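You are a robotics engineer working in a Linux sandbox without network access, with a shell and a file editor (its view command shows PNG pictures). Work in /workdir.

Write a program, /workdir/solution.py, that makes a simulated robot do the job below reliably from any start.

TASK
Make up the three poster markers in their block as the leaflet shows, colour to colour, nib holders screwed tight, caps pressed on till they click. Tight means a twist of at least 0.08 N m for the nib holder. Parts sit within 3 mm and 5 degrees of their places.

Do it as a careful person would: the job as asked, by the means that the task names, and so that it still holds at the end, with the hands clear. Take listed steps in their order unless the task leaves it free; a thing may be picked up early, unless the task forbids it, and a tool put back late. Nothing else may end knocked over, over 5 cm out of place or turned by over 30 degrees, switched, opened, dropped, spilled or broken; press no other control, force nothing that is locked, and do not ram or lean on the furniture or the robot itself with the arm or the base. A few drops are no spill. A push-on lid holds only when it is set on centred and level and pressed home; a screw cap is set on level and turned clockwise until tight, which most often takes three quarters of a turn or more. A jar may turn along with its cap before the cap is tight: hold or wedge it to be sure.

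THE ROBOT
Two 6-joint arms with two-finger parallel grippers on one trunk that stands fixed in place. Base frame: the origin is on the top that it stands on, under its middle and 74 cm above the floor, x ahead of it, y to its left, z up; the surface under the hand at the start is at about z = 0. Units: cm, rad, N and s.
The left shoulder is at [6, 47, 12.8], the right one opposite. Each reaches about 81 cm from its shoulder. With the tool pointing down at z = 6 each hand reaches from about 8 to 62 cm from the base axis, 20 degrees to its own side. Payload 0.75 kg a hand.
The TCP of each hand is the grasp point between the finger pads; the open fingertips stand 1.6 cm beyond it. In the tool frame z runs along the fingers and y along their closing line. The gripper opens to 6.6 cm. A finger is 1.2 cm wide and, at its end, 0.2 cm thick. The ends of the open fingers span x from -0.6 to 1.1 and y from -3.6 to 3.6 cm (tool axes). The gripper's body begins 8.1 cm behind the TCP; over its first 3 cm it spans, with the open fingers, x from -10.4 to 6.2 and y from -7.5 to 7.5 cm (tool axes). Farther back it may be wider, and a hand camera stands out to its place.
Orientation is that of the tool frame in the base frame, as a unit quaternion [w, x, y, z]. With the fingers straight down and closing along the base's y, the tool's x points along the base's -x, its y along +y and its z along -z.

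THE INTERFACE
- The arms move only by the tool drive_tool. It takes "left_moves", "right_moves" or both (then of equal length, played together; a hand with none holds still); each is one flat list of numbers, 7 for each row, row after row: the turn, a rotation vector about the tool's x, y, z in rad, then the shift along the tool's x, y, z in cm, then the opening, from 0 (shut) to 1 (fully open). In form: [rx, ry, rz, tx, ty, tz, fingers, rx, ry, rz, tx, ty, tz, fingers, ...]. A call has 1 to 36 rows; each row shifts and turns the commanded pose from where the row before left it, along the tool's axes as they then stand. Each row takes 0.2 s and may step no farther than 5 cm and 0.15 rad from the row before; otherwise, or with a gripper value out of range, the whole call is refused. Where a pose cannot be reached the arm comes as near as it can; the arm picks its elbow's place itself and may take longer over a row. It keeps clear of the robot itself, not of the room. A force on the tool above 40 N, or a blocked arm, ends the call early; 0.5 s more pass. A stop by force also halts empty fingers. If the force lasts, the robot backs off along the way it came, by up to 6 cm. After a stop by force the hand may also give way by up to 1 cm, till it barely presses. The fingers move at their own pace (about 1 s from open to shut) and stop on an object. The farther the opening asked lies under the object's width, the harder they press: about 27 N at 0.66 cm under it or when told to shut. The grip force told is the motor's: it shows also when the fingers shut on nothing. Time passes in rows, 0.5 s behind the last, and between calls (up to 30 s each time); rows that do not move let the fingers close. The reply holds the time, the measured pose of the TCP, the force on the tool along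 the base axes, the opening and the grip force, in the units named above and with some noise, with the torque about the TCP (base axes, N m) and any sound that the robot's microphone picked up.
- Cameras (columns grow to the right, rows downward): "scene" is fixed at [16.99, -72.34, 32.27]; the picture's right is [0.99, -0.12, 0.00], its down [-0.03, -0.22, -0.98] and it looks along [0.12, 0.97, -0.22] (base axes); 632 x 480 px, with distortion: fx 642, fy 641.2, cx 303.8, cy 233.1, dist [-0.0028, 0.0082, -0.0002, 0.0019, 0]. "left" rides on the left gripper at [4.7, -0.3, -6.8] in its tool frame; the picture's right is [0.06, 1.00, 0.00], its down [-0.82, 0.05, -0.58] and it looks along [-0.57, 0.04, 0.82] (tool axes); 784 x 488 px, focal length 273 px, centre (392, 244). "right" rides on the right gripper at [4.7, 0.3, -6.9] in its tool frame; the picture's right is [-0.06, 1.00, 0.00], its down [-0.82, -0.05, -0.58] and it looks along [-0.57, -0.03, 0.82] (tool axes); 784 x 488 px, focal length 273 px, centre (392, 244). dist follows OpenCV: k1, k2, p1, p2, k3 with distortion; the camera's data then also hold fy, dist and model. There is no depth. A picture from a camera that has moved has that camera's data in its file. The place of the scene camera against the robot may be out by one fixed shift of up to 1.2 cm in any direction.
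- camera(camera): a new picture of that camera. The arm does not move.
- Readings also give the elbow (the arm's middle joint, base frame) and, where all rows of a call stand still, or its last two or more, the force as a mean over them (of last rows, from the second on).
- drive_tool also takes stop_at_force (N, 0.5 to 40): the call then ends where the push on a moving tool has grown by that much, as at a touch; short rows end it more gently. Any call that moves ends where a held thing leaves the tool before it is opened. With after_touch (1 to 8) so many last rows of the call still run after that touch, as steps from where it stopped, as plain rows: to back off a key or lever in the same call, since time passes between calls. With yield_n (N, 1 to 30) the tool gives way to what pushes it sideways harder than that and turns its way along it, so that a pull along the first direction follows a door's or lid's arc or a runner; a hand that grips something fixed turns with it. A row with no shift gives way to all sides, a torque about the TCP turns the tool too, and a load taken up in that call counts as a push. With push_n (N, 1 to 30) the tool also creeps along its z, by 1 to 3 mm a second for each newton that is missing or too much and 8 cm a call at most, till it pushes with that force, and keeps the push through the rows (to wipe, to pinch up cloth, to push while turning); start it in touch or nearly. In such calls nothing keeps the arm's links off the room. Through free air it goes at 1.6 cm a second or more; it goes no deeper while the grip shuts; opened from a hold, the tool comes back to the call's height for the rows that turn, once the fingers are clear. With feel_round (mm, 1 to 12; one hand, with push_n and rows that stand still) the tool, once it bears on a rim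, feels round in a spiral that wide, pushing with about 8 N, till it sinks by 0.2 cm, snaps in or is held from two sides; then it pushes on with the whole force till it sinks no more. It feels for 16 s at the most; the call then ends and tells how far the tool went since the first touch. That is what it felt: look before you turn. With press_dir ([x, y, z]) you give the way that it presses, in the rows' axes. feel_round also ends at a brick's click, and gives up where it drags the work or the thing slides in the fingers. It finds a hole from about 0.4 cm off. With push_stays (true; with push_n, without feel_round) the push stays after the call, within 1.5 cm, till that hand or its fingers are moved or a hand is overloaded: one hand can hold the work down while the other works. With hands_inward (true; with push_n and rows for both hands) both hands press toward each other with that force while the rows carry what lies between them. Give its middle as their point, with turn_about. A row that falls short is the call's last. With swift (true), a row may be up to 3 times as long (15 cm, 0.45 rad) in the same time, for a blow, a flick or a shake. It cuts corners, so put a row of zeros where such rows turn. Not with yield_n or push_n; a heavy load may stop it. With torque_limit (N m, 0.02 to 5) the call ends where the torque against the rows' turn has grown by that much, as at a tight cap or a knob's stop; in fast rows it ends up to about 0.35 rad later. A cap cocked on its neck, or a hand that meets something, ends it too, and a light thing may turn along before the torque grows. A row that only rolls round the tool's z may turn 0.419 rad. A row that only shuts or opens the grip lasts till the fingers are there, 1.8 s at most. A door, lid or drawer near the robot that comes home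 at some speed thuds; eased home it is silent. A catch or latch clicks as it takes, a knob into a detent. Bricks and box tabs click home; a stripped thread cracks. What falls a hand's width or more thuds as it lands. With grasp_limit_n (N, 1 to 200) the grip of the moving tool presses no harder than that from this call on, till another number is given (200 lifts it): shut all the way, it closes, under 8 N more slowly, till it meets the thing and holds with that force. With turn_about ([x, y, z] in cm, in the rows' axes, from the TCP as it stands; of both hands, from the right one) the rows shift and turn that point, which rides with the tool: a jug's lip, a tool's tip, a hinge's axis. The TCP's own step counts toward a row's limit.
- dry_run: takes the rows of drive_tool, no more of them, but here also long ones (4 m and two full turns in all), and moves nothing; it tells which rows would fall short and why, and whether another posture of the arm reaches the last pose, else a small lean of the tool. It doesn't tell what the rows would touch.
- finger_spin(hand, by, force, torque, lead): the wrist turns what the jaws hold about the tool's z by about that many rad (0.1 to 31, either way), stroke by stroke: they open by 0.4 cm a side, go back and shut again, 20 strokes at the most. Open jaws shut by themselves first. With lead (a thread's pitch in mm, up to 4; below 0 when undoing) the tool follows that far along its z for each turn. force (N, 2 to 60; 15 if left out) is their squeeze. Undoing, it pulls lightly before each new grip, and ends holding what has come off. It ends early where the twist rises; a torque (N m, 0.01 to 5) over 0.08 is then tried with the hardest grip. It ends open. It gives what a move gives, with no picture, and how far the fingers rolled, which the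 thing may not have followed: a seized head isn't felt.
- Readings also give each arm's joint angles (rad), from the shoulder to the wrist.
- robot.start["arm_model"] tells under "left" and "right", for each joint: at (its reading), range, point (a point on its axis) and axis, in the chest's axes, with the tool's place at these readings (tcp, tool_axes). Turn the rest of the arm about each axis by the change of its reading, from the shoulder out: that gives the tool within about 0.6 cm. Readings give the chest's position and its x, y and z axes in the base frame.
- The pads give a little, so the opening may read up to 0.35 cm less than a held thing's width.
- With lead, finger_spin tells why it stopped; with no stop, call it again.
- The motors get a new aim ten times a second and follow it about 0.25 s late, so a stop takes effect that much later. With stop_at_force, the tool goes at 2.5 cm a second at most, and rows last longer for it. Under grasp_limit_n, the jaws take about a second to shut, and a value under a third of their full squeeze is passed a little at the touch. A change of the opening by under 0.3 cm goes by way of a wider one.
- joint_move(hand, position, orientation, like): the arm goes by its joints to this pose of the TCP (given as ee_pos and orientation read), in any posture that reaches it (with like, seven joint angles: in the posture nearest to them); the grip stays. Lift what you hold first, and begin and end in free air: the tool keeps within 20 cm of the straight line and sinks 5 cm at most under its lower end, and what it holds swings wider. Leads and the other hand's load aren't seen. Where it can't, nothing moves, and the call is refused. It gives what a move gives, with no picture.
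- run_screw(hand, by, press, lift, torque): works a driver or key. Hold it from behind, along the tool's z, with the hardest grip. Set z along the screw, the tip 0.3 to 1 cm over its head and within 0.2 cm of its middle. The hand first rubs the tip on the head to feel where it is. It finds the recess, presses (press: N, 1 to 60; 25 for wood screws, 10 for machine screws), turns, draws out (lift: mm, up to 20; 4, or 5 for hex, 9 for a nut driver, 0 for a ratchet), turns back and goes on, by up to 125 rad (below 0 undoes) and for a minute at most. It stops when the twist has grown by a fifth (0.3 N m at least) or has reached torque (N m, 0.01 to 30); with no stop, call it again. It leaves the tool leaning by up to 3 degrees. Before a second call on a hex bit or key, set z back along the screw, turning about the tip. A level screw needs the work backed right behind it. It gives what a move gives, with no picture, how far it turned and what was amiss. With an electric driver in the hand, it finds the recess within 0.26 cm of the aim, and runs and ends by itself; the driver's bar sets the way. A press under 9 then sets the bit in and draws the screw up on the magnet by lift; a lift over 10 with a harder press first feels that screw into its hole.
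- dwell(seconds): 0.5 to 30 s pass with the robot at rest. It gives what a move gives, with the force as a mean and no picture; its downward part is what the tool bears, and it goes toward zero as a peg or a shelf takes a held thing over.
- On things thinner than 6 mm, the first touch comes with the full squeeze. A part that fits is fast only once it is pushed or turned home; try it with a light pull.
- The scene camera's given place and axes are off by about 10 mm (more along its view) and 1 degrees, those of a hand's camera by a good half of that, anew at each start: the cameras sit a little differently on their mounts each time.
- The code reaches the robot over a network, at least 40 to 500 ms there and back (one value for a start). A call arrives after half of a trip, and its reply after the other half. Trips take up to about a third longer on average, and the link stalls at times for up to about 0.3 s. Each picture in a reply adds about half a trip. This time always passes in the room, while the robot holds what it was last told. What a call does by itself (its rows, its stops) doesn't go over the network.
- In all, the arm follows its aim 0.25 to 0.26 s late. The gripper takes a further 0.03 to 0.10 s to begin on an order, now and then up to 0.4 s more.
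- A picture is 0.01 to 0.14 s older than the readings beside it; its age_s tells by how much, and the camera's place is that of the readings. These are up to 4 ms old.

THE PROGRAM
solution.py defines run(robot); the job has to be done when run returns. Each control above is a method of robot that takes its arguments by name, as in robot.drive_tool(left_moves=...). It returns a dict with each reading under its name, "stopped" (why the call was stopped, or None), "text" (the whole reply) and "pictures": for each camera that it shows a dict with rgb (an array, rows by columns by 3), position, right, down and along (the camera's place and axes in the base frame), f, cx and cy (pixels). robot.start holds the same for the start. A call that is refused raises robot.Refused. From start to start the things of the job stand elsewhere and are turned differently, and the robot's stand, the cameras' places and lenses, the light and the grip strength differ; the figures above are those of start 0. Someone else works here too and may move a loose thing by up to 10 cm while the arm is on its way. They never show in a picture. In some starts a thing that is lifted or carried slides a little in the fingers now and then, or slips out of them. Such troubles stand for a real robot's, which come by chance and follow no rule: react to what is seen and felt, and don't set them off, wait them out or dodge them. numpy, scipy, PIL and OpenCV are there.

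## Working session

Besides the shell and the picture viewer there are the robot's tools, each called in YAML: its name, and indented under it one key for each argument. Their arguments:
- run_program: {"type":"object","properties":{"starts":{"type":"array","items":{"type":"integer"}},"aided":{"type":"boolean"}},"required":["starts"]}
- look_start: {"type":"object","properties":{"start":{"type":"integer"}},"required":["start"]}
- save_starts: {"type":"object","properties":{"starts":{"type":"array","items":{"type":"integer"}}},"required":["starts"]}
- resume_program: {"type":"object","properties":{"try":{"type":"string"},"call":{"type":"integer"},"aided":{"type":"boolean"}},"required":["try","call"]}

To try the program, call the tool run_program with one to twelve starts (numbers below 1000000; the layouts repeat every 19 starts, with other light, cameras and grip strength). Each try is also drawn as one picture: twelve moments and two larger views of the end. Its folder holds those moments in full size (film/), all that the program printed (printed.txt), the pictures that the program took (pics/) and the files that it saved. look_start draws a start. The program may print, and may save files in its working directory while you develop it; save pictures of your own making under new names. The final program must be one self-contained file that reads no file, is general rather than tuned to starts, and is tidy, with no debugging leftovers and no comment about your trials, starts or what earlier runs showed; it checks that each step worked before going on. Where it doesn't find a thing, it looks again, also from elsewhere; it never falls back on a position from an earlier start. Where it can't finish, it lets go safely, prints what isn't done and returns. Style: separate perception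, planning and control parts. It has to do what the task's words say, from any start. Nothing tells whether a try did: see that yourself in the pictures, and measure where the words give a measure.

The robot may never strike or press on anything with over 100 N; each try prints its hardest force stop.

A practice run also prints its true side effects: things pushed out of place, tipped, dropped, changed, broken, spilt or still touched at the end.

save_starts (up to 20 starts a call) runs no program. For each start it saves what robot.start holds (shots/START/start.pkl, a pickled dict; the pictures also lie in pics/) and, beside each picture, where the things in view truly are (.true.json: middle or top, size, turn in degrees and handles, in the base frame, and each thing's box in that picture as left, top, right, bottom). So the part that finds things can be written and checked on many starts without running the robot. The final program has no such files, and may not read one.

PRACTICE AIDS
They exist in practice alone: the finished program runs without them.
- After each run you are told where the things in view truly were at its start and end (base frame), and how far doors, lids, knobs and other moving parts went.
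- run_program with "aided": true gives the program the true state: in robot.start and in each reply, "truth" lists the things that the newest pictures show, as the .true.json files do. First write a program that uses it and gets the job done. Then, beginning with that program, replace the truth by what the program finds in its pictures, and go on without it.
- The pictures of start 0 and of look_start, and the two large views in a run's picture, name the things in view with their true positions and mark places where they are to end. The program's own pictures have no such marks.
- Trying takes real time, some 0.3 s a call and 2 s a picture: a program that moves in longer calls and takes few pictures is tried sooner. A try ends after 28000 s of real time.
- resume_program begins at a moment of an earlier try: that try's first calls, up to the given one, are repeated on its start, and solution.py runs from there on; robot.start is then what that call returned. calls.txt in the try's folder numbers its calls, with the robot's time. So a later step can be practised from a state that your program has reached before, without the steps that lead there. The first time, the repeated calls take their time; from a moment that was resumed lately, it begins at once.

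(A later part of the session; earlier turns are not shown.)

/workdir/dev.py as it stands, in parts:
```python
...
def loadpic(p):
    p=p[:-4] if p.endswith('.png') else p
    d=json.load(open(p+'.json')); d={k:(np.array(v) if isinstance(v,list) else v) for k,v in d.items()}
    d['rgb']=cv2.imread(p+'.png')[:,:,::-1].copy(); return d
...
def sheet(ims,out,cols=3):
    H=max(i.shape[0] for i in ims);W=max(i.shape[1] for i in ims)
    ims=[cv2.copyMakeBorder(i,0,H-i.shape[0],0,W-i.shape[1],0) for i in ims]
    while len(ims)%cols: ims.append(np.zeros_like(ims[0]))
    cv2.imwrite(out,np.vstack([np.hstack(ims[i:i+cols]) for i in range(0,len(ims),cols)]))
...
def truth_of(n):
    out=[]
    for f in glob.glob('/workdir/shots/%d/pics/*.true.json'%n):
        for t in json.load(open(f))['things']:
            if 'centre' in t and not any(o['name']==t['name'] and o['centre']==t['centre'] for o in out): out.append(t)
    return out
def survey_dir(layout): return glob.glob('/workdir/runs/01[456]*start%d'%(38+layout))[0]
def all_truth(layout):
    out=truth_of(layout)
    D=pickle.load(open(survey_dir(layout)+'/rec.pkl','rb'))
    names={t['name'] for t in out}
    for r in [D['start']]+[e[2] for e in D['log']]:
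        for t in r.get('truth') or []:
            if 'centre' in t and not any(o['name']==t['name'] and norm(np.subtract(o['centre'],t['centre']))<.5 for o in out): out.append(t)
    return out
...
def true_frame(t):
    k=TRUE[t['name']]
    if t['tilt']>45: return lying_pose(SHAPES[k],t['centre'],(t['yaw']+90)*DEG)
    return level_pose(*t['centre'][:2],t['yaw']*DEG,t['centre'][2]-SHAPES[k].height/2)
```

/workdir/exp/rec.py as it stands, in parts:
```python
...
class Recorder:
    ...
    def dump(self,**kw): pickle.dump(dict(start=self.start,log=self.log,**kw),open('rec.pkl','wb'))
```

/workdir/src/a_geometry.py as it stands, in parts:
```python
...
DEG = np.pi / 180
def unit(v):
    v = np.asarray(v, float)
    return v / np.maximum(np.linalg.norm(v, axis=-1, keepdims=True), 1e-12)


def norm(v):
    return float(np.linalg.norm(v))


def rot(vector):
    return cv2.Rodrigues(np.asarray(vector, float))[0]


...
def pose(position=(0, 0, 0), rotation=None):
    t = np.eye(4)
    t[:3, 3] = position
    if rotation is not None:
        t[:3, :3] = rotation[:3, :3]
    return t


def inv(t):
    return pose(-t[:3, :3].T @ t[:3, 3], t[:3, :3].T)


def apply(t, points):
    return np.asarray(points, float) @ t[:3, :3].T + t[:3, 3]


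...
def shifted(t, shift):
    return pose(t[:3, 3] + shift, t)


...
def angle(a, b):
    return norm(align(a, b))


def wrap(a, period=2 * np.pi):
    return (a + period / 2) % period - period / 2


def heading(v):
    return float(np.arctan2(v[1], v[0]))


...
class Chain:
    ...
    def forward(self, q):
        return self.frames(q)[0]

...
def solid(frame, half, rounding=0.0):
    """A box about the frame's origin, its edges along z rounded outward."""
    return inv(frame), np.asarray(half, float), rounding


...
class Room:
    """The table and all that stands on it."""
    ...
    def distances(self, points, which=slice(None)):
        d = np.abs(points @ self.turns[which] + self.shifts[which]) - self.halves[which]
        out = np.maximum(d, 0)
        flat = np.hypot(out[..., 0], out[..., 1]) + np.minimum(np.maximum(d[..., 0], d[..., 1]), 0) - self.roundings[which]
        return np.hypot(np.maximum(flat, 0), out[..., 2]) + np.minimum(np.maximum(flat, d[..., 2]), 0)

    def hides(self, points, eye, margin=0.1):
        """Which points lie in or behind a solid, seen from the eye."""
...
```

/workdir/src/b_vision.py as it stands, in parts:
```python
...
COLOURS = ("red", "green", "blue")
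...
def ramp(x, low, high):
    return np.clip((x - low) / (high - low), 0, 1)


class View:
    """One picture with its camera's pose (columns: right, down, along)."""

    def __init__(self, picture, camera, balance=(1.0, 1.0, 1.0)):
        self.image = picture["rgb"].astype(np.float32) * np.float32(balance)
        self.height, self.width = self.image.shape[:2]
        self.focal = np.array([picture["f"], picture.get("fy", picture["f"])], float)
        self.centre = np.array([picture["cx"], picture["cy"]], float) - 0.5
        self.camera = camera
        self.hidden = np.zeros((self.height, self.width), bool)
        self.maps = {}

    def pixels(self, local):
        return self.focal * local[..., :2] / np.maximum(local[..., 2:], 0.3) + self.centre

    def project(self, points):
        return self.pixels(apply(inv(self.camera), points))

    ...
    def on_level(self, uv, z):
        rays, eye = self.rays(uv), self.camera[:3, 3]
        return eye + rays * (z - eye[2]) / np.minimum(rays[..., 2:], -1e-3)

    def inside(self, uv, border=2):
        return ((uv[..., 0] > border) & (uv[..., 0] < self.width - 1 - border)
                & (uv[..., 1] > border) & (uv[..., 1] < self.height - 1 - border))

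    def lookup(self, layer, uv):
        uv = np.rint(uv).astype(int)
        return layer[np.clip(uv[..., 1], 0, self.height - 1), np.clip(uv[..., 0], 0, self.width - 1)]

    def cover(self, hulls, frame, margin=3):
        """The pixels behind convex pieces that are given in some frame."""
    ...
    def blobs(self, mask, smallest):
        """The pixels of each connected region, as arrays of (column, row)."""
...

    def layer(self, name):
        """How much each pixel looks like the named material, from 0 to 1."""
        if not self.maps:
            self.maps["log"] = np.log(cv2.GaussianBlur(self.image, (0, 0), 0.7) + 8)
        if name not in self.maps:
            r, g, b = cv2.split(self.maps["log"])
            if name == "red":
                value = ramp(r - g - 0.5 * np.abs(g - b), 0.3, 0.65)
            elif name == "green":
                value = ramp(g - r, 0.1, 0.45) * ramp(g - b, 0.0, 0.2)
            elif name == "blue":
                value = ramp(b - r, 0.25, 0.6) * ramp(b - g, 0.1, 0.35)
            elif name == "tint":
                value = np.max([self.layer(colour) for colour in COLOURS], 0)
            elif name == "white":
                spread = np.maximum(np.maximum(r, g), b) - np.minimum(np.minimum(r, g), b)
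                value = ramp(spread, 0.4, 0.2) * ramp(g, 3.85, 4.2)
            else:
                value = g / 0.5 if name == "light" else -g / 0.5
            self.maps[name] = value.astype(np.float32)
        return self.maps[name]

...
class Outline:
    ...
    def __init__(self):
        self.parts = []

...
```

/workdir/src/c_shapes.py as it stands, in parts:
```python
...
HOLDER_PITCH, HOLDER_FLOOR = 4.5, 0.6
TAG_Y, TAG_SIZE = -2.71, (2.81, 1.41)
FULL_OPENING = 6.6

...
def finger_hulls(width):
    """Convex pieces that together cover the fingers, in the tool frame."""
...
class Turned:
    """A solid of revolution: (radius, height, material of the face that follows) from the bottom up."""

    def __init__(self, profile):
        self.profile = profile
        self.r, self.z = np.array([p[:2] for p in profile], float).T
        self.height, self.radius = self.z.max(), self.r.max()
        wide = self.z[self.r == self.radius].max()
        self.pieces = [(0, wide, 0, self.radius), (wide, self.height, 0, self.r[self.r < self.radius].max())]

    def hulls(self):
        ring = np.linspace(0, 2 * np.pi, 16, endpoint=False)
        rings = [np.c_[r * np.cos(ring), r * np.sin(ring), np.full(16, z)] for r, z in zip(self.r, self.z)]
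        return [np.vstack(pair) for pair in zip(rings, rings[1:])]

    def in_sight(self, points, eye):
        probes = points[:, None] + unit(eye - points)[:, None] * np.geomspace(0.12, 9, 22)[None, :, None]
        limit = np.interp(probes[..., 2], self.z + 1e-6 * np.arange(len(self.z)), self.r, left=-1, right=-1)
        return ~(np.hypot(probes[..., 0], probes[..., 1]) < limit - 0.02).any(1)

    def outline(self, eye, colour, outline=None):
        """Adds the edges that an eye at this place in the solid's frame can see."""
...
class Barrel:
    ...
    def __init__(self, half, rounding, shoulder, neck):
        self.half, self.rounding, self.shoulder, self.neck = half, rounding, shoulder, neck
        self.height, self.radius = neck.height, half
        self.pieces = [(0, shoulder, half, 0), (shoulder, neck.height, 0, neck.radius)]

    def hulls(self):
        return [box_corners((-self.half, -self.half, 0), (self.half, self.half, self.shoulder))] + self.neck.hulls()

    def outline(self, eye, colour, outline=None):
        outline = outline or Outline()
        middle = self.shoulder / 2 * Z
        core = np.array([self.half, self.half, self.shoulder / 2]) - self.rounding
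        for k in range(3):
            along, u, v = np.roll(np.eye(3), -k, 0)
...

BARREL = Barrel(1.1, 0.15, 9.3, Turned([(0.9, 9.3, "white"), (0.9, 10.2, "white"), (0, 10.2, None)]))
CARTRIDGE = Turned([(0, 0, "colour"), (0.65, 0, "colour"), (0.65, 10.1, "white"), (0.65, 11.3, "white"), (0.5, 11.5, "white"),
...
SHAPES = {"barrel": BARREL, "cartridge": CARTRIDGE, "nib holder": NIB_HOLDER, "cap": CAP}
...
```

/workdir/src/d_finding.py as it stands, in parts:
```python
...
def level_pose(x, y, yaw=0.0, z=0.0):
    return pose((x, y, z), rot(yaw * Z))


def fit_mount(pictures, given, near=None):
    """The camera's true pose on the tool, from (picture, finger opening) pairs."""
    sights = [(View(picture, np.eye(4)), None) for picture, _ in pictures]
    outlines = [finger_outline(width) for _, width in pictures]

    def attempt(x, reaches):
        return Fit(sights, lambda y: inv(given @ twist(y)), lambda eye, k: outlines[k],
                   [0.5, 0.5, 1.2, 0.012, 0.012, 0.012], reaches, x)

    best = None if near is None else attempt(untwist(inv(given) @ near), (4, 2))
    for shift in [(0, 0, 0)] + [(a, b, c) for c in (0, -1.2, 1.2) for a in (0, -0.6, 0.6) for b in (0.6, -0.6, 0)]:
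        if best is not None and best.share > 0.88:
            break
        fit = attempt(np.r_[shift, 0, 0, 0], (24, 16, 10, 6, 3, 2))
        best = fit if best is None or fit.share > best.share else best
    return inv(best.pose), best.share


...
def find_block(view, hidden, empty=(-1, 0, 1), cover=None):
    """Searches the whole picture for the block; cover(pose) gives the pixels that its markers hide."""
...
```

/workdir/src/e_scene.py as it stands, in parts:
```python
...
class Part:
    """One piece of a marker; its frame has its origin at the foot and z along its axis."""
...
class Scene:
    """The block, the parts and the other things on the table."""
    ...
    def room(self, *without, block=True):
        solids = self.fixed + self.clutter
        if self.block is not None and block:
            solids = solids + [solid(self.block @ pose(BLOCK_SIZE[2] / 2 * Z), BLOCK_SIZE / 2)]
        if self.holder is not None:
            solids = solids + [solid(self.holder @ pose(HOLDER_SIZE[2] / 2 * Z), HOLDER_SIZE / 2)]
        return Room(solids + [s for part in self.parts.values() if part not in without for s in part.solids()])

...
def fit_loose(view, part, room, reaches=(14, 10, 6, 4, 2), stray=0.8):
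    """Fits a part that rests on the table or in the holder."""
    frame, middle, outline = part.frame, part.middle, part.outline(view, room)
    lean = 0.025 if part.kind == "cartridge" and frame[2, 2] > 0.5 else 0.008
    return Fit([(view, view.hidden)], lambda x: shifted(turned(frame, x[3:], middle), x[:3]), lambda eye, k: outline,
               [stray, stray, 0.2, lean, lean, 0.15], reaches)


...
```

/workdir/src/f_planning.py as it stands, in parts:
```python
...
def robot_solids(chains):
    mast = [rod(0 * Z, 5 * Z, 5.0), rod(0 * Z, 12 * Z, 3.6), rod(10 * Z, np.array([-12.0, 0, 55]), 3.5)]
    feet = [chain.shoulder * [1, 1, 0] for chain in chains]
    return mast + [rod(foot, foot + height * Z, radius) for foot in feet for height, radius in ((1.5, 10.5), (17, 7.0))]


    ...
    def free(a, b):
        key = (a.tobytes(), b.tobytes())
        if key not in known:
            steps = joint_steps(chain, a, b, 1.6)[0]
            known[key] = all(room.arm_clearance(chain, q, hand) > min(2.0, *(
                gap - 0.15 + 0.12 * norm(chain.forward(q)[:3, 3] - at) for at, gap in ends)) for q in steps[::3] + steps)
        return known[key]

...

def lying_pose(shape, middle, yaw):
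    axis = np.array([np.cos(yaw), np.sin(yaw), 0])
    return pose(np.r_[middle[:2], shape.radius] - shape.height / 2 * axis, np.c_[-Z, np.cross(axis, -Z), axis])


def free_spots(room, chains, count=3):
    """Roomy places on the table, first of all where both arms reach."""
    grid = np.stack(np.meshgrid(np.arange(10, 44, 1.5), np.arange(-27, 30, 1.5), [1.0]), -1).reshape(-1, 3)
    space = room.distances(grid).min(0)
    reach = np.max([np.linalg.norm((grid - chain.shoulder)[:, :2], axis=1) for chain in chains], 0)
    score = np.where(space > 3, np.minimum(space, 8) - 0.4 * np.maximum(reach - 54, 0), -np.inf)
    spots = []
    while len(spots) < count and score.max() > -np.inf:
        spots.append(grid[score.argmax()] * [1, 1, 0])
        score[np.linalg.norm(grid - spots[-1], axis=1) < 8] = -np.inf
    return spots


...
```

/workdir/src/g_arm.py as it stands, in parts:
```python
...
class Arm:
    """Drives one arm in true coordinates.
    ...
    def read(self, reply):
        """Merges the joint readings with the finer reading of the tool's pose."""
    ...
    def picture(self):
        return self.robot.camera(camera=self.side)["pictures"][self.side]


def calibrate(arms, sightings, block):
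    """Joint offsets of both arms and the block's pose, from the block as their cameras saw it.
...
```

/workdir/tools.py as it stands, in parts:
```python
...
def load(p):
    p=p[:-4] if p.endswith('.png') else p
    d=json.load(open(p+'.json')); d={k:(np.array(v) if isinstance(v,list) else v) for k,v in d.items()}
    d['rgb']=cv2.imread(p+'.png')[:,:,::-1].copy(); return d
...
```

View /workdir/view/m.png

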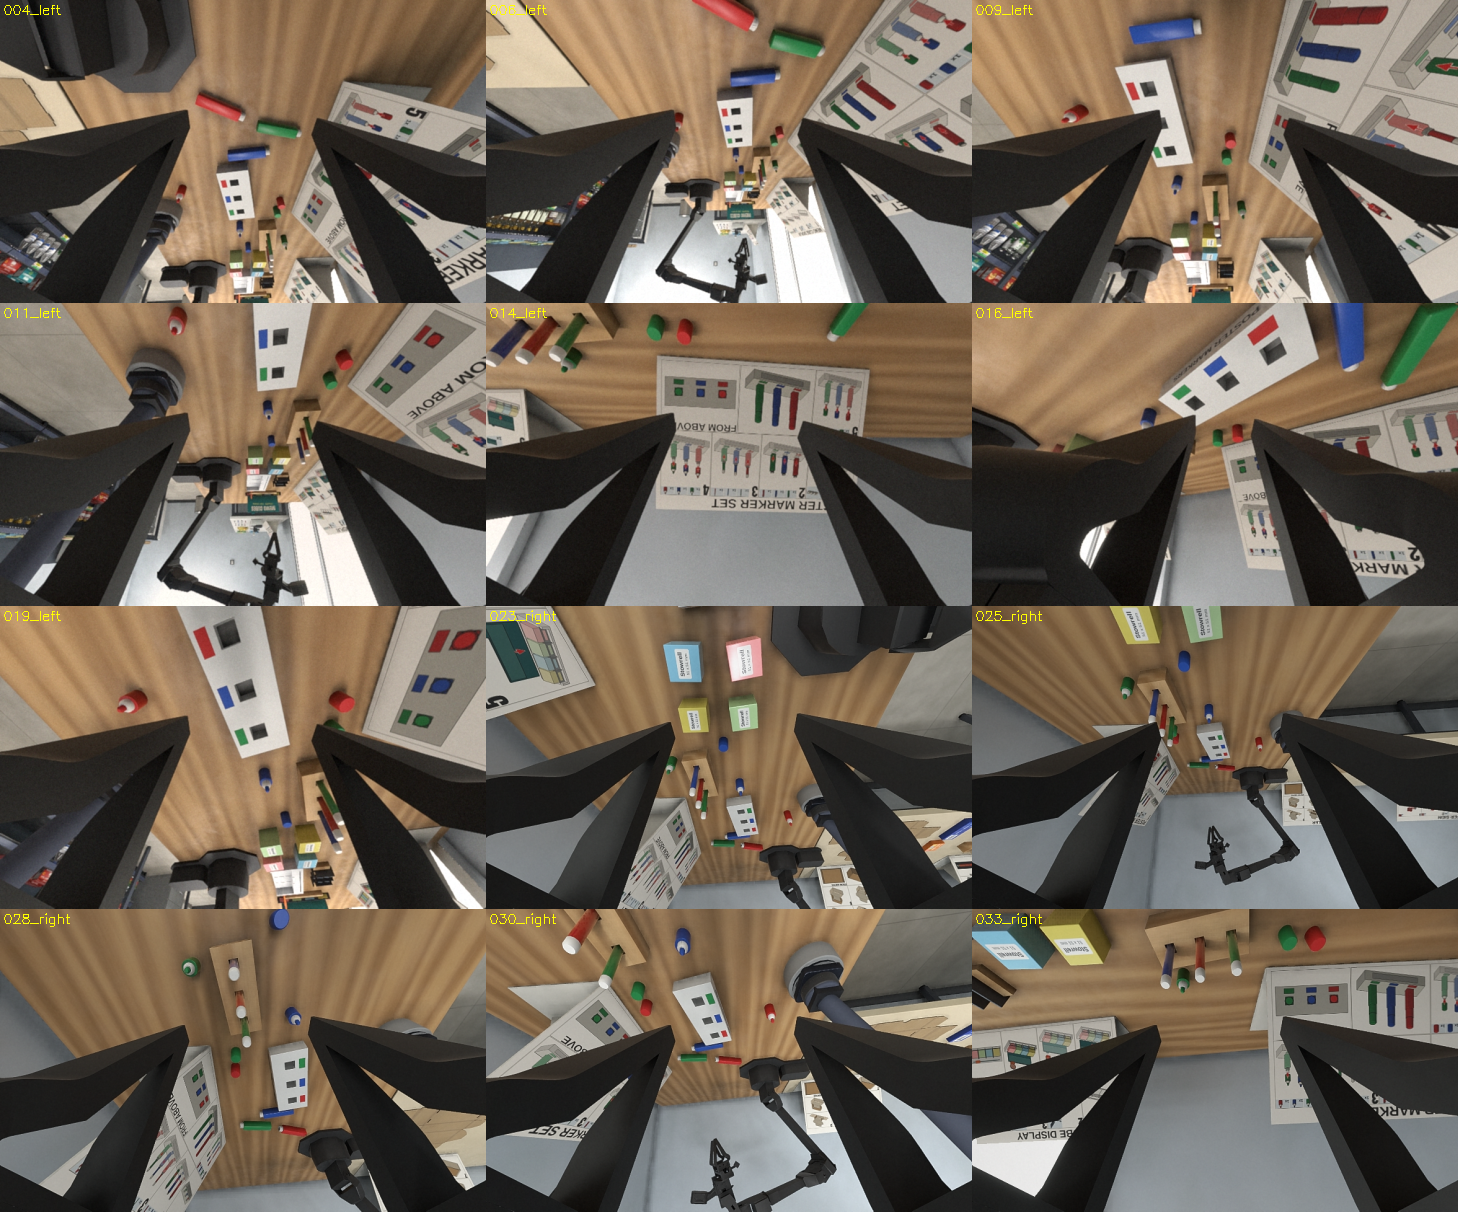

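```bash
cd /workdir && cat > exp/s5.py <<'EOF'
exec(open('/workdir/dev.py').read())
import time
def load_survey(n):
    d=survey_dir(n); D=pickle.load(open(d+'/rec.pkl','rb'))
    class Fake: start=D['start']
    arms=[Arm(Fake,s) for s in ('left','right')]
    fs=[f for f in sorted(glob.glob(d+'/pics/*.png')) if '/000_' not in f]
    shots=[]
    for a in arms: shots.append(dict(arm=a,reading=a.reading.copy(),width=a.width,picture=D['start']['pictures'][a.side]))
    for s,f in zip(D['shots'],fs): shots.append(dict(arm=arms[s['side']=='right'],reading=s['reading'],width=s['width'],picture=loadpic(f)))
    return arms,shots
def mkview(s,bal=(1,1,1)):
    a=s['arm']; T=a.chain.forward(s['reading']+a.offsets); v=View(s['picture'],T@a.mount,bal); v.hidden=v.cover(finger_hulls(s['width']),T); return v
if __name__=='__main__':
  for n in map(int,sys.argv[1:]):
    t0=time.process_time()
    arms,shots=load_survey(n); S=[]; msg=''
    for a in arms:
        mine=[s for s in shots if s['arm'] is a]
        pics=[(s['picture'],s['width']) for s in mine[1:3]+[s for s in mine if s['width']<5]]
        a.mount,sh=fit_mount(pics[:1],a.given_mount); a.mount,sh=fit_mount(pics,a.given_mount,a.mount); msg+=' mount %.2f'%sh
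        whites=[]
        for s in mine:
            v=mkview(s); f=find_block(v,v.hidden)
            if f:
                S.append((a,s['reading'],inv(v.camera)@f.pose,np.linalg.inv(f.info),f.pose,f.sigma[:3].max()))
                uv=v.project(apply(f.pose,[[x,2.6,3.4] for x in np.linspace(-9,9,19)])); uv=uv[v.inside(uv)&~v.lookup(v.hidden,uv)]
                whites+=list(v.lookup(v.image,uv))
        w=np.median(np.array(whites)/np.array(whites)[:,1:2],0); a.balance=1/w; msg+=' n %d wb %s'%(sum(x[0] is a for x in S),w)
    B0=min(S,key=lambda x:x[5])[4]; B,mis=calibrate(arms,[x[:4] for x in S],level_pose(*B0[:2,3],heading(B0[:3,0])))
    b=[t for t in truth_of(n) if t['name']=='marker block'][0]
    print(n,msg,'err',B[:2,3]-b['centre'][:2],round(wrap(heading(B[:3,0])-b['yaw']*DEG)/DEG,1),'mis',mis.round(0).astype(int),'%.0fs'%(time.process_time()-t0),flush=True)
    pickle.dump(dict(B=B,arms=[(a.mount,a.offsets,a.balance) for a in arms]),open('view/cal%d.pkl'%n,'wb'))
EOF
(./py exp/s5.py 0 1 2 3 4 5 6 7 8 9 > view/a.txt 2>&1 &) ; timeout 560 ./py exp/s5.py 10 11 12 13 14 15 16 17 18 > view/b.txt 2>&1; sleep 15; cat view/a.txt view/b.txt
```

```text
0  mount 0.94 n 6 wb [1.012 1.    0.983] mount 0.89 n 4 wb [1.016 1.    0.963] err [-0.091  0.095] -0.0 mis [1 1 1 1 1 1 1 1 1 2] 3s
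1  mount 0.89 n 7 wb [0.966 1.    1.   ] mount 0.92 n 7 wb [0.994 1.    0.953] err [-0.104  0.02 ] -0.3 mis [1 1 1 2 1 1 1 2 1 1 2 2 2 1] 3s
2  mount 0.90 n 7 wb [1.016 1.    0.994] mount 0.90 n 8 wb [0.984 1.    1.038] err [0.317 0.512] 0.8 mis [1 2 2 1 2 2 2 4 1 2 2 2 1 3 7] 3s
3  mount 0.86 n 7 wb [1.011 1.    0.963] mount 0.90 n 4 wb [1.018 1.    0.954] err [ 0.536 -0.178] -0.1 mis [2 1 1 1 1 2 1 1 1 1 2] 4s
4  mount 0.95 n 4 wb [0.976 1.    1.   ] mount 0.92 n 6 wb [0.985 1.    0.982] err [ 0.445 -0.195] -0.4 mis [1 1 2 1 0 1 1 1 1 1] 3s
5  mount 0.89 n 4 wb [1.    1.    0.959] mount 0.92 n 5 wb [0.968 1.    1.029] err [ 0.141 -0.014] -0.4 mis [1 1 2 2 1 1 1 2 1] 2s
6  mount 0.92 n 5 wb [1.024 1.    0.945] mount 0.91 n 5 wb [1.018 1.    0.96 ] err [-0.255 -0.005] 0.1 mis [1 1 1 1 1 1 1 1 2 1] 2s
7  mount 0.91 n 6 wb [1.025 1.    0.964] mount 0.92 n 6 wb [0.988 1.    0.988] err [0.272 0.042] -0.6 mis [1 1 2 1 1 1 1 1 1 1 1 1] 3s
8  mount 0.93 n 8 wb [0.982 1.    0.973] mount 0.94 n 6 wb [1.024 1.    0.96 ] err [ 0.103 -0.155] -0.9 mis [1 1 1 1 1 1 2 1 2 3 1 2 1 3] 5s
9  mount 0.92 n 6 wb [0.973 1.    1.011] mount 0.91 n 5 wb [1.015 1.    0.957] err [ 0.474 -0.599] -1.5 mis [2 1 1 1 2 1 1 1 1 1 1] 3s
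10  mount 0.96 n 5 wb [1.041 1.    0.912] mount 0.91 n 5 wb [1.043 1.    0.914] err [0.309 0.182] -0.7 mis [1 1 2 2 1 1 1 2 2 1] 3s
11  mount 0.93 n 5 wb [0.991 1.    0.985] mount 0.89 n 2 wb [1.007 1.    0.96 ] err [ 0.401 -0.103] 0.1 mis [1 1 1 2 1 1 1] 2s
12  mount 0.91 n 4 wb [1.    1.    0.994] mount 0.96 n 5 wb [1.015 1.    0.966] err [0.033 0.107] 0.1 mis [1 1 1 1 1 1 1 1 3] 4s
13  mount 0.94 n 7 wb [1.    1.    0.984] mount 0.89 n 7 wb [0.981 1.    0.984] err [-0.162 -0.137] -1.0 mis [1 1 1 1 1 1 1 1 1 1 2 1 1 1] 4s
14  mount 0.90 n 6 wb [1.014 1.    0.947] mount 0.86 n 5 wb [1.02 1.   0.93] err [0.229 0.068] -0.7 mis [1 1 1 1 3 1 2 2 1 0 1] 5s
15  mount 0.89 n 7 wb [1.038 1.    0.926] mount 0.94 n 6 wb [1.011 1.    0.919] err [-0.193 -0.026] 0.5 mis [1 1 1 1 1 1 1 2 2 1 1 2 3] 3s
16  mount 0.92 n 5 wb [1.048 1.    0.962] mount 0.92 n 5 wb [1.026 1.    0.967] err [-0.019  0.042] -0.3 mis [1 1 2 2 2 0 1 1 1 1] 3s
17  mount 0.94 n 8 wb [0.984 1.    0.954] mount 0.91 n 7 wb [1.03  1.    0.926] err [-0.606 -0.151] 0.4 mis [2 3 2 1 1 1 2 1 2 1 1 2 1 2 1] 3s
18  mount 0.92 n 2 wb [1.025 1.    0.952] mount 0.89 n 3 wb [1.05  1.    0.959] err [0.828 0.189] 1.0 mis [0 1 1 1 1] 2s
```

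```bash
cd /workdir && cat > exp/s6.py <<'EOF'
exec(open('/workdir/exp/s5.py').read().split("if __name__")[0])
def views_of(n):
    arms,shots=load_survey(n); C=pickle.load(open('view/cal%d.pkl'%n,'rb'))
    for a,(m,o,b) in zip(arms,C['arms']): a.mount,a.offsets,a.balance=m,o,b
    return arms,[mkview(s,s['arm'].balance) for s in shots],C['B']
if __name__=='__main__':
    import matplotlib
EOF
cat > exp/s7.py <<'EOF'
exec(open('/workdir/exp/s6.py').read().split("if __name__=='__main__':\n    import matplotlib")[0])
for n in (0,3,7,10,16,18):
    arms,V,B=views_of(n)
    g=np.stack(np.meshgrid(np.arange(10,42,1.),np.arange(-30,40,1.),[0.]),-1).reshape(-1,3)
    for k in (0,1):
        out=[]
        for v in V[2+7*k:9+7*k]:
            uv=v.project(g); ok=v.inside(uv)&~v.lookup(v.hidden,uv)&(apply(inv(v.camera),g)[:,2]>3)
            v.layer('white'); L=v.lookup(v.maps['log'],uv[ok]); out.append(np.c_[L[:,0]-L[:,1],L[:,1]-L[:,2],L[:,1]])
        o=np.vstack(out); m=np.median(o,0); d=o-m; keep=np.abs(d[:,:2]).max(1)<.2
        print(n,k,m,np.percentile(d[keep],[1,10,90,99],axis=0).T.ravel().round(2))
EOF
./py exp/s7.py
```

```text
0 0 [0.208 0.255 4.693] [-0.13 -0.03  0.03  0.12 -0.18 -0.04  0.05  0.14 -0.86 -0.31  0.17  0.29]
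0 1 [0.232 0.309 4.537] [-0.1  -0.02  0.03  0.07 -0.15 -0.04  0.05  0.09 -0.53 -0.21  0.16  0.26]
3 0 [0.204 0.256 4.753] [-0.14 -0.03  0.04  0.11 -0.17 -0.04  0.05  0.15 -0.77 -0.29  0.16  0.28]
3 1 [0.234 0.309 4.688] [-0.11 -0.02  0.03  0.08 -0.15 -0.03  0.04  0.08 -0.58 -0.25  0.14  0.28]
7 0 [0.194 0.252 4.881] [-0.11 -0.02  0.04  0.09 -0.16 -0.04  0.06  0.14 -0.75 -0.26  0.17  0.29]
7 1 [0.231 0.31  4.693] [-0.1  -0.02  0.03  0.07 -0.14 -0.03  0.03  0.06 -0.49 -0.23  0.17  0.29]
10 0 [0.212 0.261 4.674] [-0.11 -0.02  0.03  0.1  -0.16 -0.04  0.06  0.15 -0.74 -0.27  0.14  0.25]
10 1 [0.238 0.318 4.501] [-0.09 -0.02  0.03  0.08 -0.14 -0.03  0.04  0.07 -0.52 -0.19  0.16  0.29]
16 0 [0.199 0.255 4.801] [-0.1  -0.03  0.05  0.12 -0.15 -0.04  0.06  0.13 -0.78 -0.27  0.16  0.28]
16 1 [0.237 0.313 4.685] [-0.1  -0.03  0.03  0.09 -0.15 -0.03  0.04  0.07 -0.46 -0.19  0.17  0.32]
18 0 [0.21  0.256 4.774] [-0.11 -0.03  0.05  0.1  -0.16 -0.04  0.08  0.14 -0.65 -0.25  0.16  0.26]
18 1 [0.247 0.323 4.619] [-0.08 -0.02  0.03  0.07 -0.11 -0.03  0.03  0.06 -0.39 -0.17  0.16  0.32]
```

```bash
cd /workdir && ./py - <<'EOF'
b=open('src/b_vision.py').read()
b=b.replace('''    def __init__(self, picture, camera, balance=(1.0, 1.0, 1.0)):
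        self.image = picture["rgb"].astype(np.float32) * np.float32(balance)
''','''    def __init__(self, picture, camera, balance=(1.0, 1.0, 1.0), table_tint=(0.0, 0.0)):
        self.image = picture["rgb"].astype(np.float32) * np.float32(balance)
        self.table_tint = table_tint
''')
b=b.replace('''        if not self.maps:
            self.maps["log"] = np.log(cv2.GaussianBlur(self.image, (0, 0), 0.7) + 8)
        if name not in self.maps:
            r, g, b = cv2.split(self.maps["log"])
''','''        if name not in self.maps:
            r, g, b = cv2.split(self.levels())
''')
b=b.replace('''    def layer(self, name):''','''    def levels(self):
        if "levels" not in self.maps:
            self.maps["levels"] = np.log(cv2.GaussianBlur(self.image, (0, 0), 0.7) + 8)
        return self.maps["levels"]

    def shows(self, points):
        """The pixels of points, and which of the points are in the picture and not behind the fingers."""
        local = apply(inv(self.camera), points)
        uv = self.pixels(local)
        return uv, self.inside(uv) & (local[..., 2] > 2) & ~self.lookup(self.hidden, uv)

    def layer(self, name):''')
b=b.replace('''            else:
                value = g / 0.5''','''            elif name == "table":
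                value = ramp(np.hypot((r - g - self.table_tint[0]) / 0.1, (g - b - self.table_tint[1]) / 0.13), 1.6, 0.8)
                value *= ramp(g, 3.3, 3.7)
            else:
                value = g / 0.5''')
open('src/b_vision.py','w').write(b)
EOF
cat > exp/s6.py <<'EOF'
exec(open('/workdir/exp/s5.py').read().split("if __name__")[0])
def views_of(n):
    arms,shots=load_survey(n); C=pickle.load(open('view/cal%d.pkl'%n,'rb'))
    for a,(m,o,b) in zip(arms,C['arms']): a.mount,a.offsets,a.balance=m,o,b
    V=[mkview(s,s['arm'].balance) for s in shots]
    g=np.stack(np.meshgrid(np.arange(10,42,1.),np.arange(-30,40,1.),[0.]),-1).reshape(-1,3)
    for a in arms:
        mine=[v for v,s in zip(V,shots) if s['arm'] is a]
        L=np.vstack([v.lookup(v.levels(),uv[ok]) for v in mine for uv,ok in [v.shows(g)]])
        for v in mine: v.table_tint=np.median(-np.diff(L,axis=1),0)
    return arms,V,C['B']
EOF
cat > exp/s7.py <<'EOF'
exec(open('/workdir/exp/s6.py').read())
ims=[]
for n in map(int,sys.argv[1:]):
    arms,V,B=views_of(n)
    xs,ys,zs=np.arange(0,72,.5),np.arange(-56,56,.5),np.arange(0,8.1,1)
    G=np.stack(np.meshgrid(xs,ys,zs,indexing='ij'),-1)
    seen=np.zeros(G.shape[:3]); free=seen.copy()
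    for v in V:
        uv,ok=v.shows(G); t=v.lookup(cv2.erode(v.layer('table'),np.ones((3,3))),uv)>.5
        ok&=np.linalg.norm(G-v.camera[:3,3],axis=-1)<65
        seen+=ok; free+=ok&t
    occ=(free<1)
    h=np.cumprod(occ,2).sum(2)
    im=cv2.applyColorMap(np.uint8(h*28),cv2.COLORMAP_JET); im[h==0]=np.clip(255-free[...,0][h==0,None]*12,0,255); im[seen[...,0]==0]=0
    im=cv2.resize(im,None,fx=3,fy=3,interpolation=cv2.INTER_NEAREST)
    for t in all_truth(n):
        F=level_pose(*t['centre'][:2],t['yaw']*DEG); s=np.array(t['size'])/2
        if t['tilt']>45: s=s[[0,2,1]]
        c=apply(F,[[-s[0],-s[1],0],[s[0],-s[1],0],[s[0],s[1],0],[-s[0],s[1],0]])
        cv2.polylines(im,[np.int32(np.c_[(c[:,1]+56.25)*6,(c[:,0]+.25)*6])],True,(255,0,255),1)
    ims.append(im[::-1,::-1])
sheet(ims,'view/m.png',2)
EOF
./py exp/s7.py 7 16 13 9 4 18
```

```text
(no output)
```

View /workdir/view/m.png

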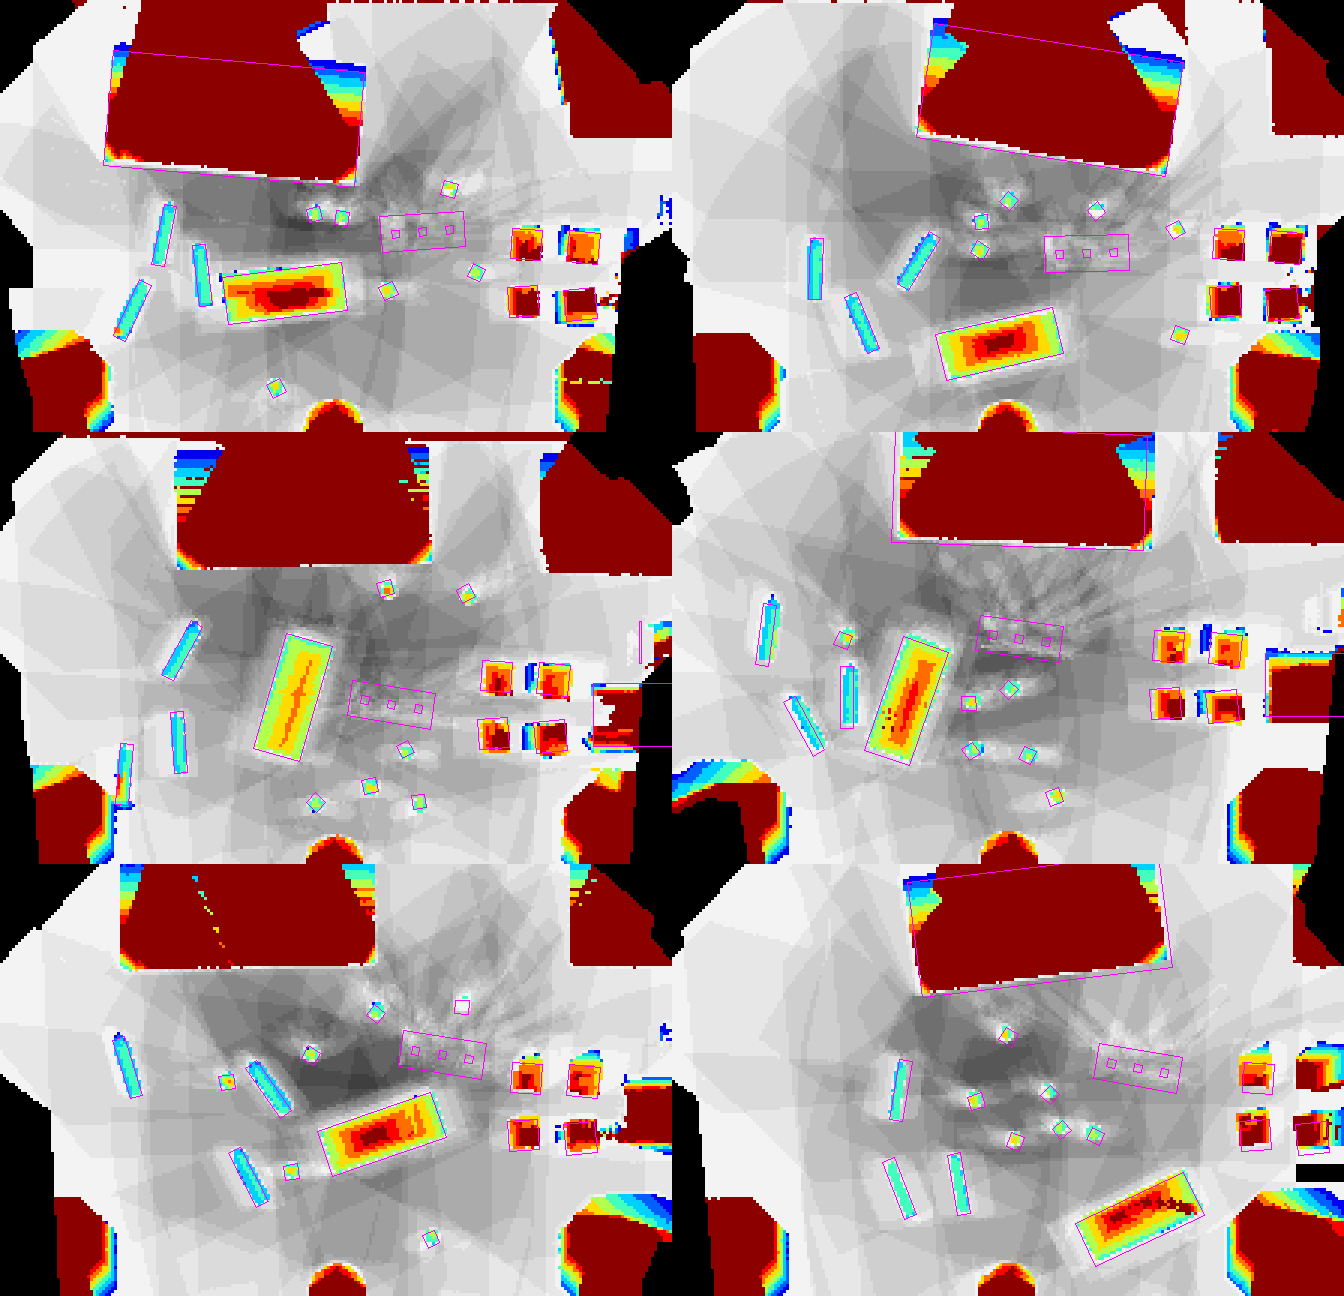

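```bash
cd /workdir && ./py - <<'EOF'
c=open('src/c_shapes.py').read()
c=c.replace('''        self.pieces = [(0, wide, 0, self.radius), (wide, self.height, 0, self.r[self.r < self.radius].max())]
''','''        self.pieces = [(0, wide, 0, self.radius), (wide, self.height, 0, self.r[self.r < self.radius].max())]
        patches = []
        for (r0, z0, material), (r1, z1, _) in zip(profile, profile[1:]):
            length = np.hypot(r1 - r0, z1 - z0)
            count = int(np.ceil(length / 0.8))
            for share in (np.arange(count) + 0.5) / count if material else ():
                r, z = r0 + share * (r1 - r0), z0 + share * (z1 - z0)
                for turn in np.arange(12) * np.pi / 6:
                    out = np.array([np.cos(turn), np.sin(turn), 0])
                    normal = ((z1 - z0) * out - (r1 - r0) * Z) / length
                    patches.append([*(r * out + z * Z), *normal, r * length / count * np.pi / 6, material == "white"])
        self.patches = np.array(patches)
''')
c=c.replace('''        self.pieces = [(0, shoulder, half, 0), (shoulder, neck.height, 0, neck.radius)]
''','''        self.pieces = [(0, shoulder, half, 0), (shoulder, neck.height, 0, neck.radius)]
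        sides = [[*(half * out + across * np.cross(Z, out) + z * Z), *out, 0.75, 0] for out in (X, Y, -X, -Y)
                 for across in (-0.7, 0, 0.7) for z in np.arange(0.5, shoulder, 1.0)]
        foot = [[x, y, 0, 0, 0, -1, 1.0, 0] for x in (-0.5, 0.5) for y in (-0.5, 0.5)]
        self.patches = np.vstack([sides, foot, neck.patches])

    def in_sight(self, points, eye):
        body = solid(pose(self.shoulder / 2 * Z), (self.half, self.half, self.shoulder / 2))
        return ~Room([body]).hides(points, eye, -0.05)
''')
c=c.replace('(0.9, 10.2, "white"), (0, 10.2, None)','(0.9, 10.2, "white"), (0.7, 10.2, None), (0, 10.2, None)')
c=c.replace('''    """A solid of revolution: (radius, height, material of the face that follows) from the bottom up."""''','''    """A solid of revolution: (radius, height, material of the face that follows) from the bottom up.

    Its patches are bits of its surface: place, normal, area and whether it is white there.
    """''')
open('src/c_shapes.py','w').write(c)

f=open('src/f_planning.py').read()
i=f.index('def lying_pose'); j=f.index('def free_spots'); lp=f[i:j]; f=f[:i]+f[j:]
open('src/f_planning.py','w').write(f)
d=open('src/d_finding.py').read()
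d=d.replace('def fit_mount',lp+'def fit_mount')
open('src/d_finding.py','w').write(d)
EOF
cat >> src/e_scene.py <<'EOF'


def table_tint(views):
    """The colour of the table, as one camera shows it."""
    grid = np.stack(np.meshgrid(np.arange(10, 42.0), np.arange(-30, 40.0), [0.0]), -1).reshape(-1, 3)
    levels = np.vstack([view.lookup(view.levels(), uv[shown]) for view in views for uv, shown in [view.shows(grid)]])
    return np.median(-np.diff(levels, axis=1), 0)


def leaning_board(cells):
    """The solid for a leaflet that stands on these cells of the table, facing the robot."""
    ys = np.unique(cells[:, 1])
    front = np.array([[cells[cells[:, 1] == y, 0].min(), y] for y in ys])
    slopes = [(b[0] - a[0]) / (b[1] - a[1]) for a, b in zip(front, front[12:])]
    frame = level_pose(0, 0, -np.arctan(np.median(slopes)) if slopes else 0.0)
    x, y = (front @ frame[:2, :2]).T
    along = y[np.abs(x - np.median(x)) < 1.5]
    foot = frame @ pose((np.median(x) - 0.7, (along.min() + along.max()) / 2, 0), rot(LEAFLET_LEAN * Y))
    return solid(foot @ pose((7, 0, LEAFLET_LENGTH / 2)), (7, np.ptp(along) / 2 + 1, LEAFLET_LENGTH / 2))


def find_clutter(views, known):
    """Solids for the bulky things that are not in the known room: all that no view sees the table through."""
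    step = 0.5
    grid = np.stack(np.meshgrid(np.arange(0, 68, step), np.arange(-56, 56, step), np.arange(9.0), indexing="ij"), -1)
    seen, free = np.zeros((2, *grid.shape[:3]), bool)
    for view in views:
        uv, shown = view.shows(grid)
        shown &= np.linalg.norm(grid - view.camera[:3, 3], axis=-1) < 65
        seen |= shown
        free |= shown & (view.lookup(cv2.erode(view.layer("table"), np.ones((3, 3))), uv) > 0.5)
    heights, cells = np.cumprod(~free, 2).sum(2) * seen[..., 0], grid[:, :, 0]
    apart = known.distances(cells.reshape(-1, 3) + Z).min(0).reshape(heights.shape) > 2.0
    bulky = cv2.morphologyEx(np.uint8(apart & (heights > 4)), cv2.MORPH_OPEN, cv2.getStructuringElement(cv2.MORPH_ELLIPSE, (7, 7)))
    count, labels = cv2.connectedComponents(bulky)
    solids = []
    for k in range(1, count):
        mine = cells[labels == k][:, :2]
        if mine[:, 0].max() > 62 and mine[:, 0].min() > 30:
            solids.append(leaning_board(mine))
        else:
            (x, y), size, turn = cv2.minAreaRect(np.float32(mine))
            height = min(np.percentile(heights[labels == k], 25) - 0.5, 8)
            solids.append(solid(level_pose(x, y, turn * DEG), (size[0] / 2 + 0.5, size[1] / 2 + 0.5, height)))
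    return solids


def paint(view, part, room):
    """How well the picture's colours fit a part, from 0 to 1, and how much of the part is in sight."""
    eye = view.camera[:3, 3]
    local, patches = apply(inv(part.frame), eye), part.shape.patches
    facing = np.sum(patches[:, 3:6] * unit(local - patches[:, :3]), 1)
    patches, area = patches[facing > 0.1], (facing ** 2 * patches[:, 6])[facing > 0.1]
    area = area * part.shape.in_sight(patches[:, :3], local)
    points, white = apply(part.frame, patches[:, :3]), patches[:, 7] > 0
    uv, shown = view.shows(points)
    weight = area * shown * ~room.hides(points, eye)
    colour = view.lookup(view.layer(part.colour), uv)
    fits = np.where(white, np.maximum(view.lookup(view.layer("white"), uv), 0.4 - colour), colour)
    weight, area = weight * (1 + white), area * (1 + white)
    return float(weight @ fits / max(weight.sum(), 1e-6)), float(weight.sum() / max(area.sum(), 1e-6))


def guesses(view, blob, kind, colour, floors):
    """Ways in which a part of this kind could make a patch of colour."""
    shape = SHAPES[kind]
    tinted = shape.patches[shape.patches[:, 7] == 0]
    middle = np.average(tinted[:, 2], weights=tinted[:, 6])
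    blob = blob[::max(len(blob) // 150, 1)]
    frames = []
    for floor in floors:
        spots = view.on_level(blob, floor + shape.radius)[:, :2]
        main = heading(np.linalg.eigh(np.cov(spots.T))[1][:, 1])
        for yaw in main + np.arange(0, 2 * np.pi, np.pi if shape.height > 8 else np.pi / 4):
            centre = spots.mean(0) + (shape.height / 2 - middle) * np.array([np.cos(yaw), np.sin(yaw)])
            frames.append(shifted(lying_pose(shape, centre, yaw), floor * Z))
        if kind != "cartridge":
            spot = view.on_level(blob, floor + middle).mean(0)
            frames += [level_pose(*spot[:2], yaw, floor) for yaw in ((0, 0.5, 1.0) if kind == "barrel" else (0,))]
    if kind == "cartridge":
        outward = view.on_level(blob, 0) - view.camera[:3, 3]
        top = blob[np.argsort(np.linalg.norm(outward, axis=1))[-max(len(blob) // 8, 1):]].mean(0)
        frames += [level_pose(*view.on_level(uv, z)[:2], 0, HOLDER_FLOOR) for uv, z in ((top, 10.0), (blob.mean(0), 7.5))]
    return [Part(kind, colour, frame) for frame in frames]


def sightings(view, wanted, room, floors=(0.0,)):
    """Everything in one view that may be a wanted (kind, colour), as (score, part, how exact)."""
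    found, eye = [], view.camera[:3, 3]
    for colour in {colour for _, colour in wanted}:
        for blob in view.blobs((view.layer(colour) > 0.5) & ~view.hidden, 40):
            spot = view.on_level(blob.mean(0), 4.5)
            if norm(spot - eye) > 55 or room.hides(view.on_level(blob[::len(blob) // 20], 7.0), eye).all():
                continue
            ranked = []
            for kind in [kind for kind, c in wanted if c == colour]:
                options = []
                for part in guesses(view, blob, kind, colour, floors):
                    if -2 < part.middle[0] < 62 and abs(part.middle[1]) < 56:
                        fits, share = paint(view, part, room)
                        covered = view.lookup(view.cover(part.shape.hulls(), part.frame, 1), blob).mean()
                        options.append((fits * covered * ramp(share, 0.25, 0.5), part))
                for upright in (True, False):
                    ranked += sorted((o for o in options if (o[1].frame[2, 2] > 0.5) == upright), key=lambda o: -o[0])[:1]
            for score, part in sorted(ranked, key=lambda o: -o[0])[:4]:
                if score > 0.25:
                    fit = fit_loose(view, part, room, (6, 4, 2), 1.2)
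                    part.frame = fit.pose
                    fits, share = paint(view, part, room)
                    covered = view.lookup(view.cover(part.shape.hulls(), part.frame, 1), blob).mean()
                    score = fit.share * fits * covered * ramp(share, 0.25, 0.6) * ramp(fit.count, 5, 20)
                    if score > 0.2:
                        found.append((score, part, 1 / norm(part.middle - eye) ** 2))
    return found


def alike(a, b):
    return ((a.kind, a.colour) == (b.kind, b.colour) and norm(a.middle - b.middle) < 1.8
            and a.frame[:3, 2] @ b.frame[:3, 2] > 0.9)


def find_parts(views, wanted, room, floors=(0.0,)):
    """The wanted parts that the views agree on, each with its score."""
    seen = [sightings(view, wanted, room, floors) for view in views]
    ranked = []
    for _, part, _ in (s for some in seen for s in some):
        group = [max(same, key=lambda s: s[0]) for some in seen for same in [[s for s in some if alike(s[1], part)]] if same]
        weights = [score ** 2 * exact for score, _, exact in group]
        best = group[int(np.argmax(weights))][1]
        shift = np.average([s[1].middle for s in group], 0, weights) - best.middle
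        ranked.append((sum(s[0] ** 2 for s in group), Part(best.kind, best.colour, shifted(best.frame, shift))))
    found = {}
    for score, part in sorted(ranked, key=lambda r: -r[0]):
        if (part.kind, part.colour) not in found and all(
                Room(other.solids()).distances(part.middle[None]).min() > 0.3 for _, other in found.values()):
            found[part.kind, part.colour] = score, part
    return found
EOF
sed -i 's/^FULL_OPENING = 6.6/LEAFLET_LEAN, LEAFLET_LENGTH = 29 * DEG, 31.0\nFULL_OPENING = 6.6/' src/c_shapes.py
cat > exp/s8.py <<'EOF'
exec(open('/workdir/exp/s6.py').read())
for n in map(int,sys.argv[1:]):
    t0=time.process_time()
    arms,V,B=views_of(n); sc=Scene(robot_solids([a.chain for a in arms])); sc.block=B
    sc.clutter=find_clutter(V,sc.room()); t1=time.process_time()
    F=find_parts(V,[(k,c) for k in SHAPES for c in COLOURS],sc.room())
    T=all_truth(n); line='%2d clutter %d (%.0f+%.0fs)'%(n,len(sc.clutter),t1-t0,time.process_time()-t1)
    lf=[t for t in T if t['name']=='marker leaflet']
    if lf:
        Fr=level_pose(*lf[0]['centre'][:2],lf[0]['yaw']*DEG); pts=apply(Fr,[[-21,-9.65,0.01],[21,-9.65,0.01],[-21,5.6,26.5],[21,5.6,26.5],[0,-9.65,.01]])
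        line+=' leaf %s'%Room(sc.clutter).distances(pts).min(0).round(1)
    for k in SHAPES:
        line+='\n    '+k[:3]
        for c in COLOURS:
            if (k,c) not in F: line+=' | MISSING '; continue
            s,p=F[k,c]; t=min((t for t in T if TRUE.get(t['name'])==k),key=lambda t:norm(p.middle-t['centre']))
            e=norm(p.middle-t['centre']); a=angle(p.frame[:3,2],true_frame(t)[:3,2])/DEG
            line+=' | %.1f %.1fcm %d%s'%(s,e,a,' BAD' if e>1.5 or a>10 else '')
    print(line,flush=True)
    pickle.dump(dict(clutter=sc.clutter,parts={k:p.frame for k,(s,p) in F.items()}),open('view/scene%d.pkl'%n,'wb'))
EOF
(./py exp/s8.py 0 1 > view/a.txt 2>&1 &) ; timeout 560 ./py exp/s8.py 7 4 > view/b.txt 2>&1; sleep 5; cat view/a.txt view/b.txt
```

```text
 0 clutter 6 (1+6s) leaf [ 0.7  0.1  0.1 -0.1 -0. ]
    bar | 1.5 0.6cm 0 | 2.9 0.6cm 0 | 2.9 0.5cm 0
    car | 0.5 0.5cm 0 | 0.4 0.3cm 0 | 0.2 0.6cm 0
    nib | 5.7 0.2cm 0 | 4.2 0.3cm 0 | 4.8 0.1cm 0
    cap | 7.9 0.1cm 0 | 9.6 0.1cm 0 | 7.2 0.1cm 0
 1 clutter 7 (1+6s) leaf [-0.1  0.2 -0.3 -0.2 -0. ]
    bar | 3.4 0.6cm 0 | 0.6 0.4cm 0 | 2.8 0.4cm 0
    car | 1.7 0.3cm 1 | 0.9 0.3cm 0 | 0.6 7.0cm 89 BAD
    nib | 2.3 0.1cm 0 | 4.0 0.1cm 0 | 2.3 0.2cm 0
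    cap | 3.4 0.1cm 0 | 4.8 0.2cm 0 | 6.0 0.1cm 0
 7 clutter 6 (1+7s) leaf [0.7 0.8 0.1 0.2 0.7]
    bar | 1.7 0.9cm 179 BAD | 2.8 0.8cm 0 | 2.2 0.7cm 0
    car | 1.4 0.4cm 1 | 0.4 0.3cm 0 | 0.5 7.1cm 89 BAD
    nib | 4.7 0.4cm 0 | 3.0 0.1cm 0 | 3.8 0.3cm 0
    cap | 10.5 0.3cm 0 | 8.2 0.3cm 0 | 3.9 0.1cm 0
 4 clutter 7 (1+7s)
    bar | 1.8 0.9cm 0 | 3.9 0.5cm 0 | 5.4 0.7cm 0
    car | 1.0 0.7cm 0 | 0.8 1.0cm 0 | 0.2 7.7cm 89 BAD
    nib | 4.8 0.4cm 0 | 8.9 0.5cm 0 | 3.3 0.4cm 0
    cap | 3.5 0.5cm 0 | 4.1 0.6cm 0 | 5.5 0.5cm 0
```

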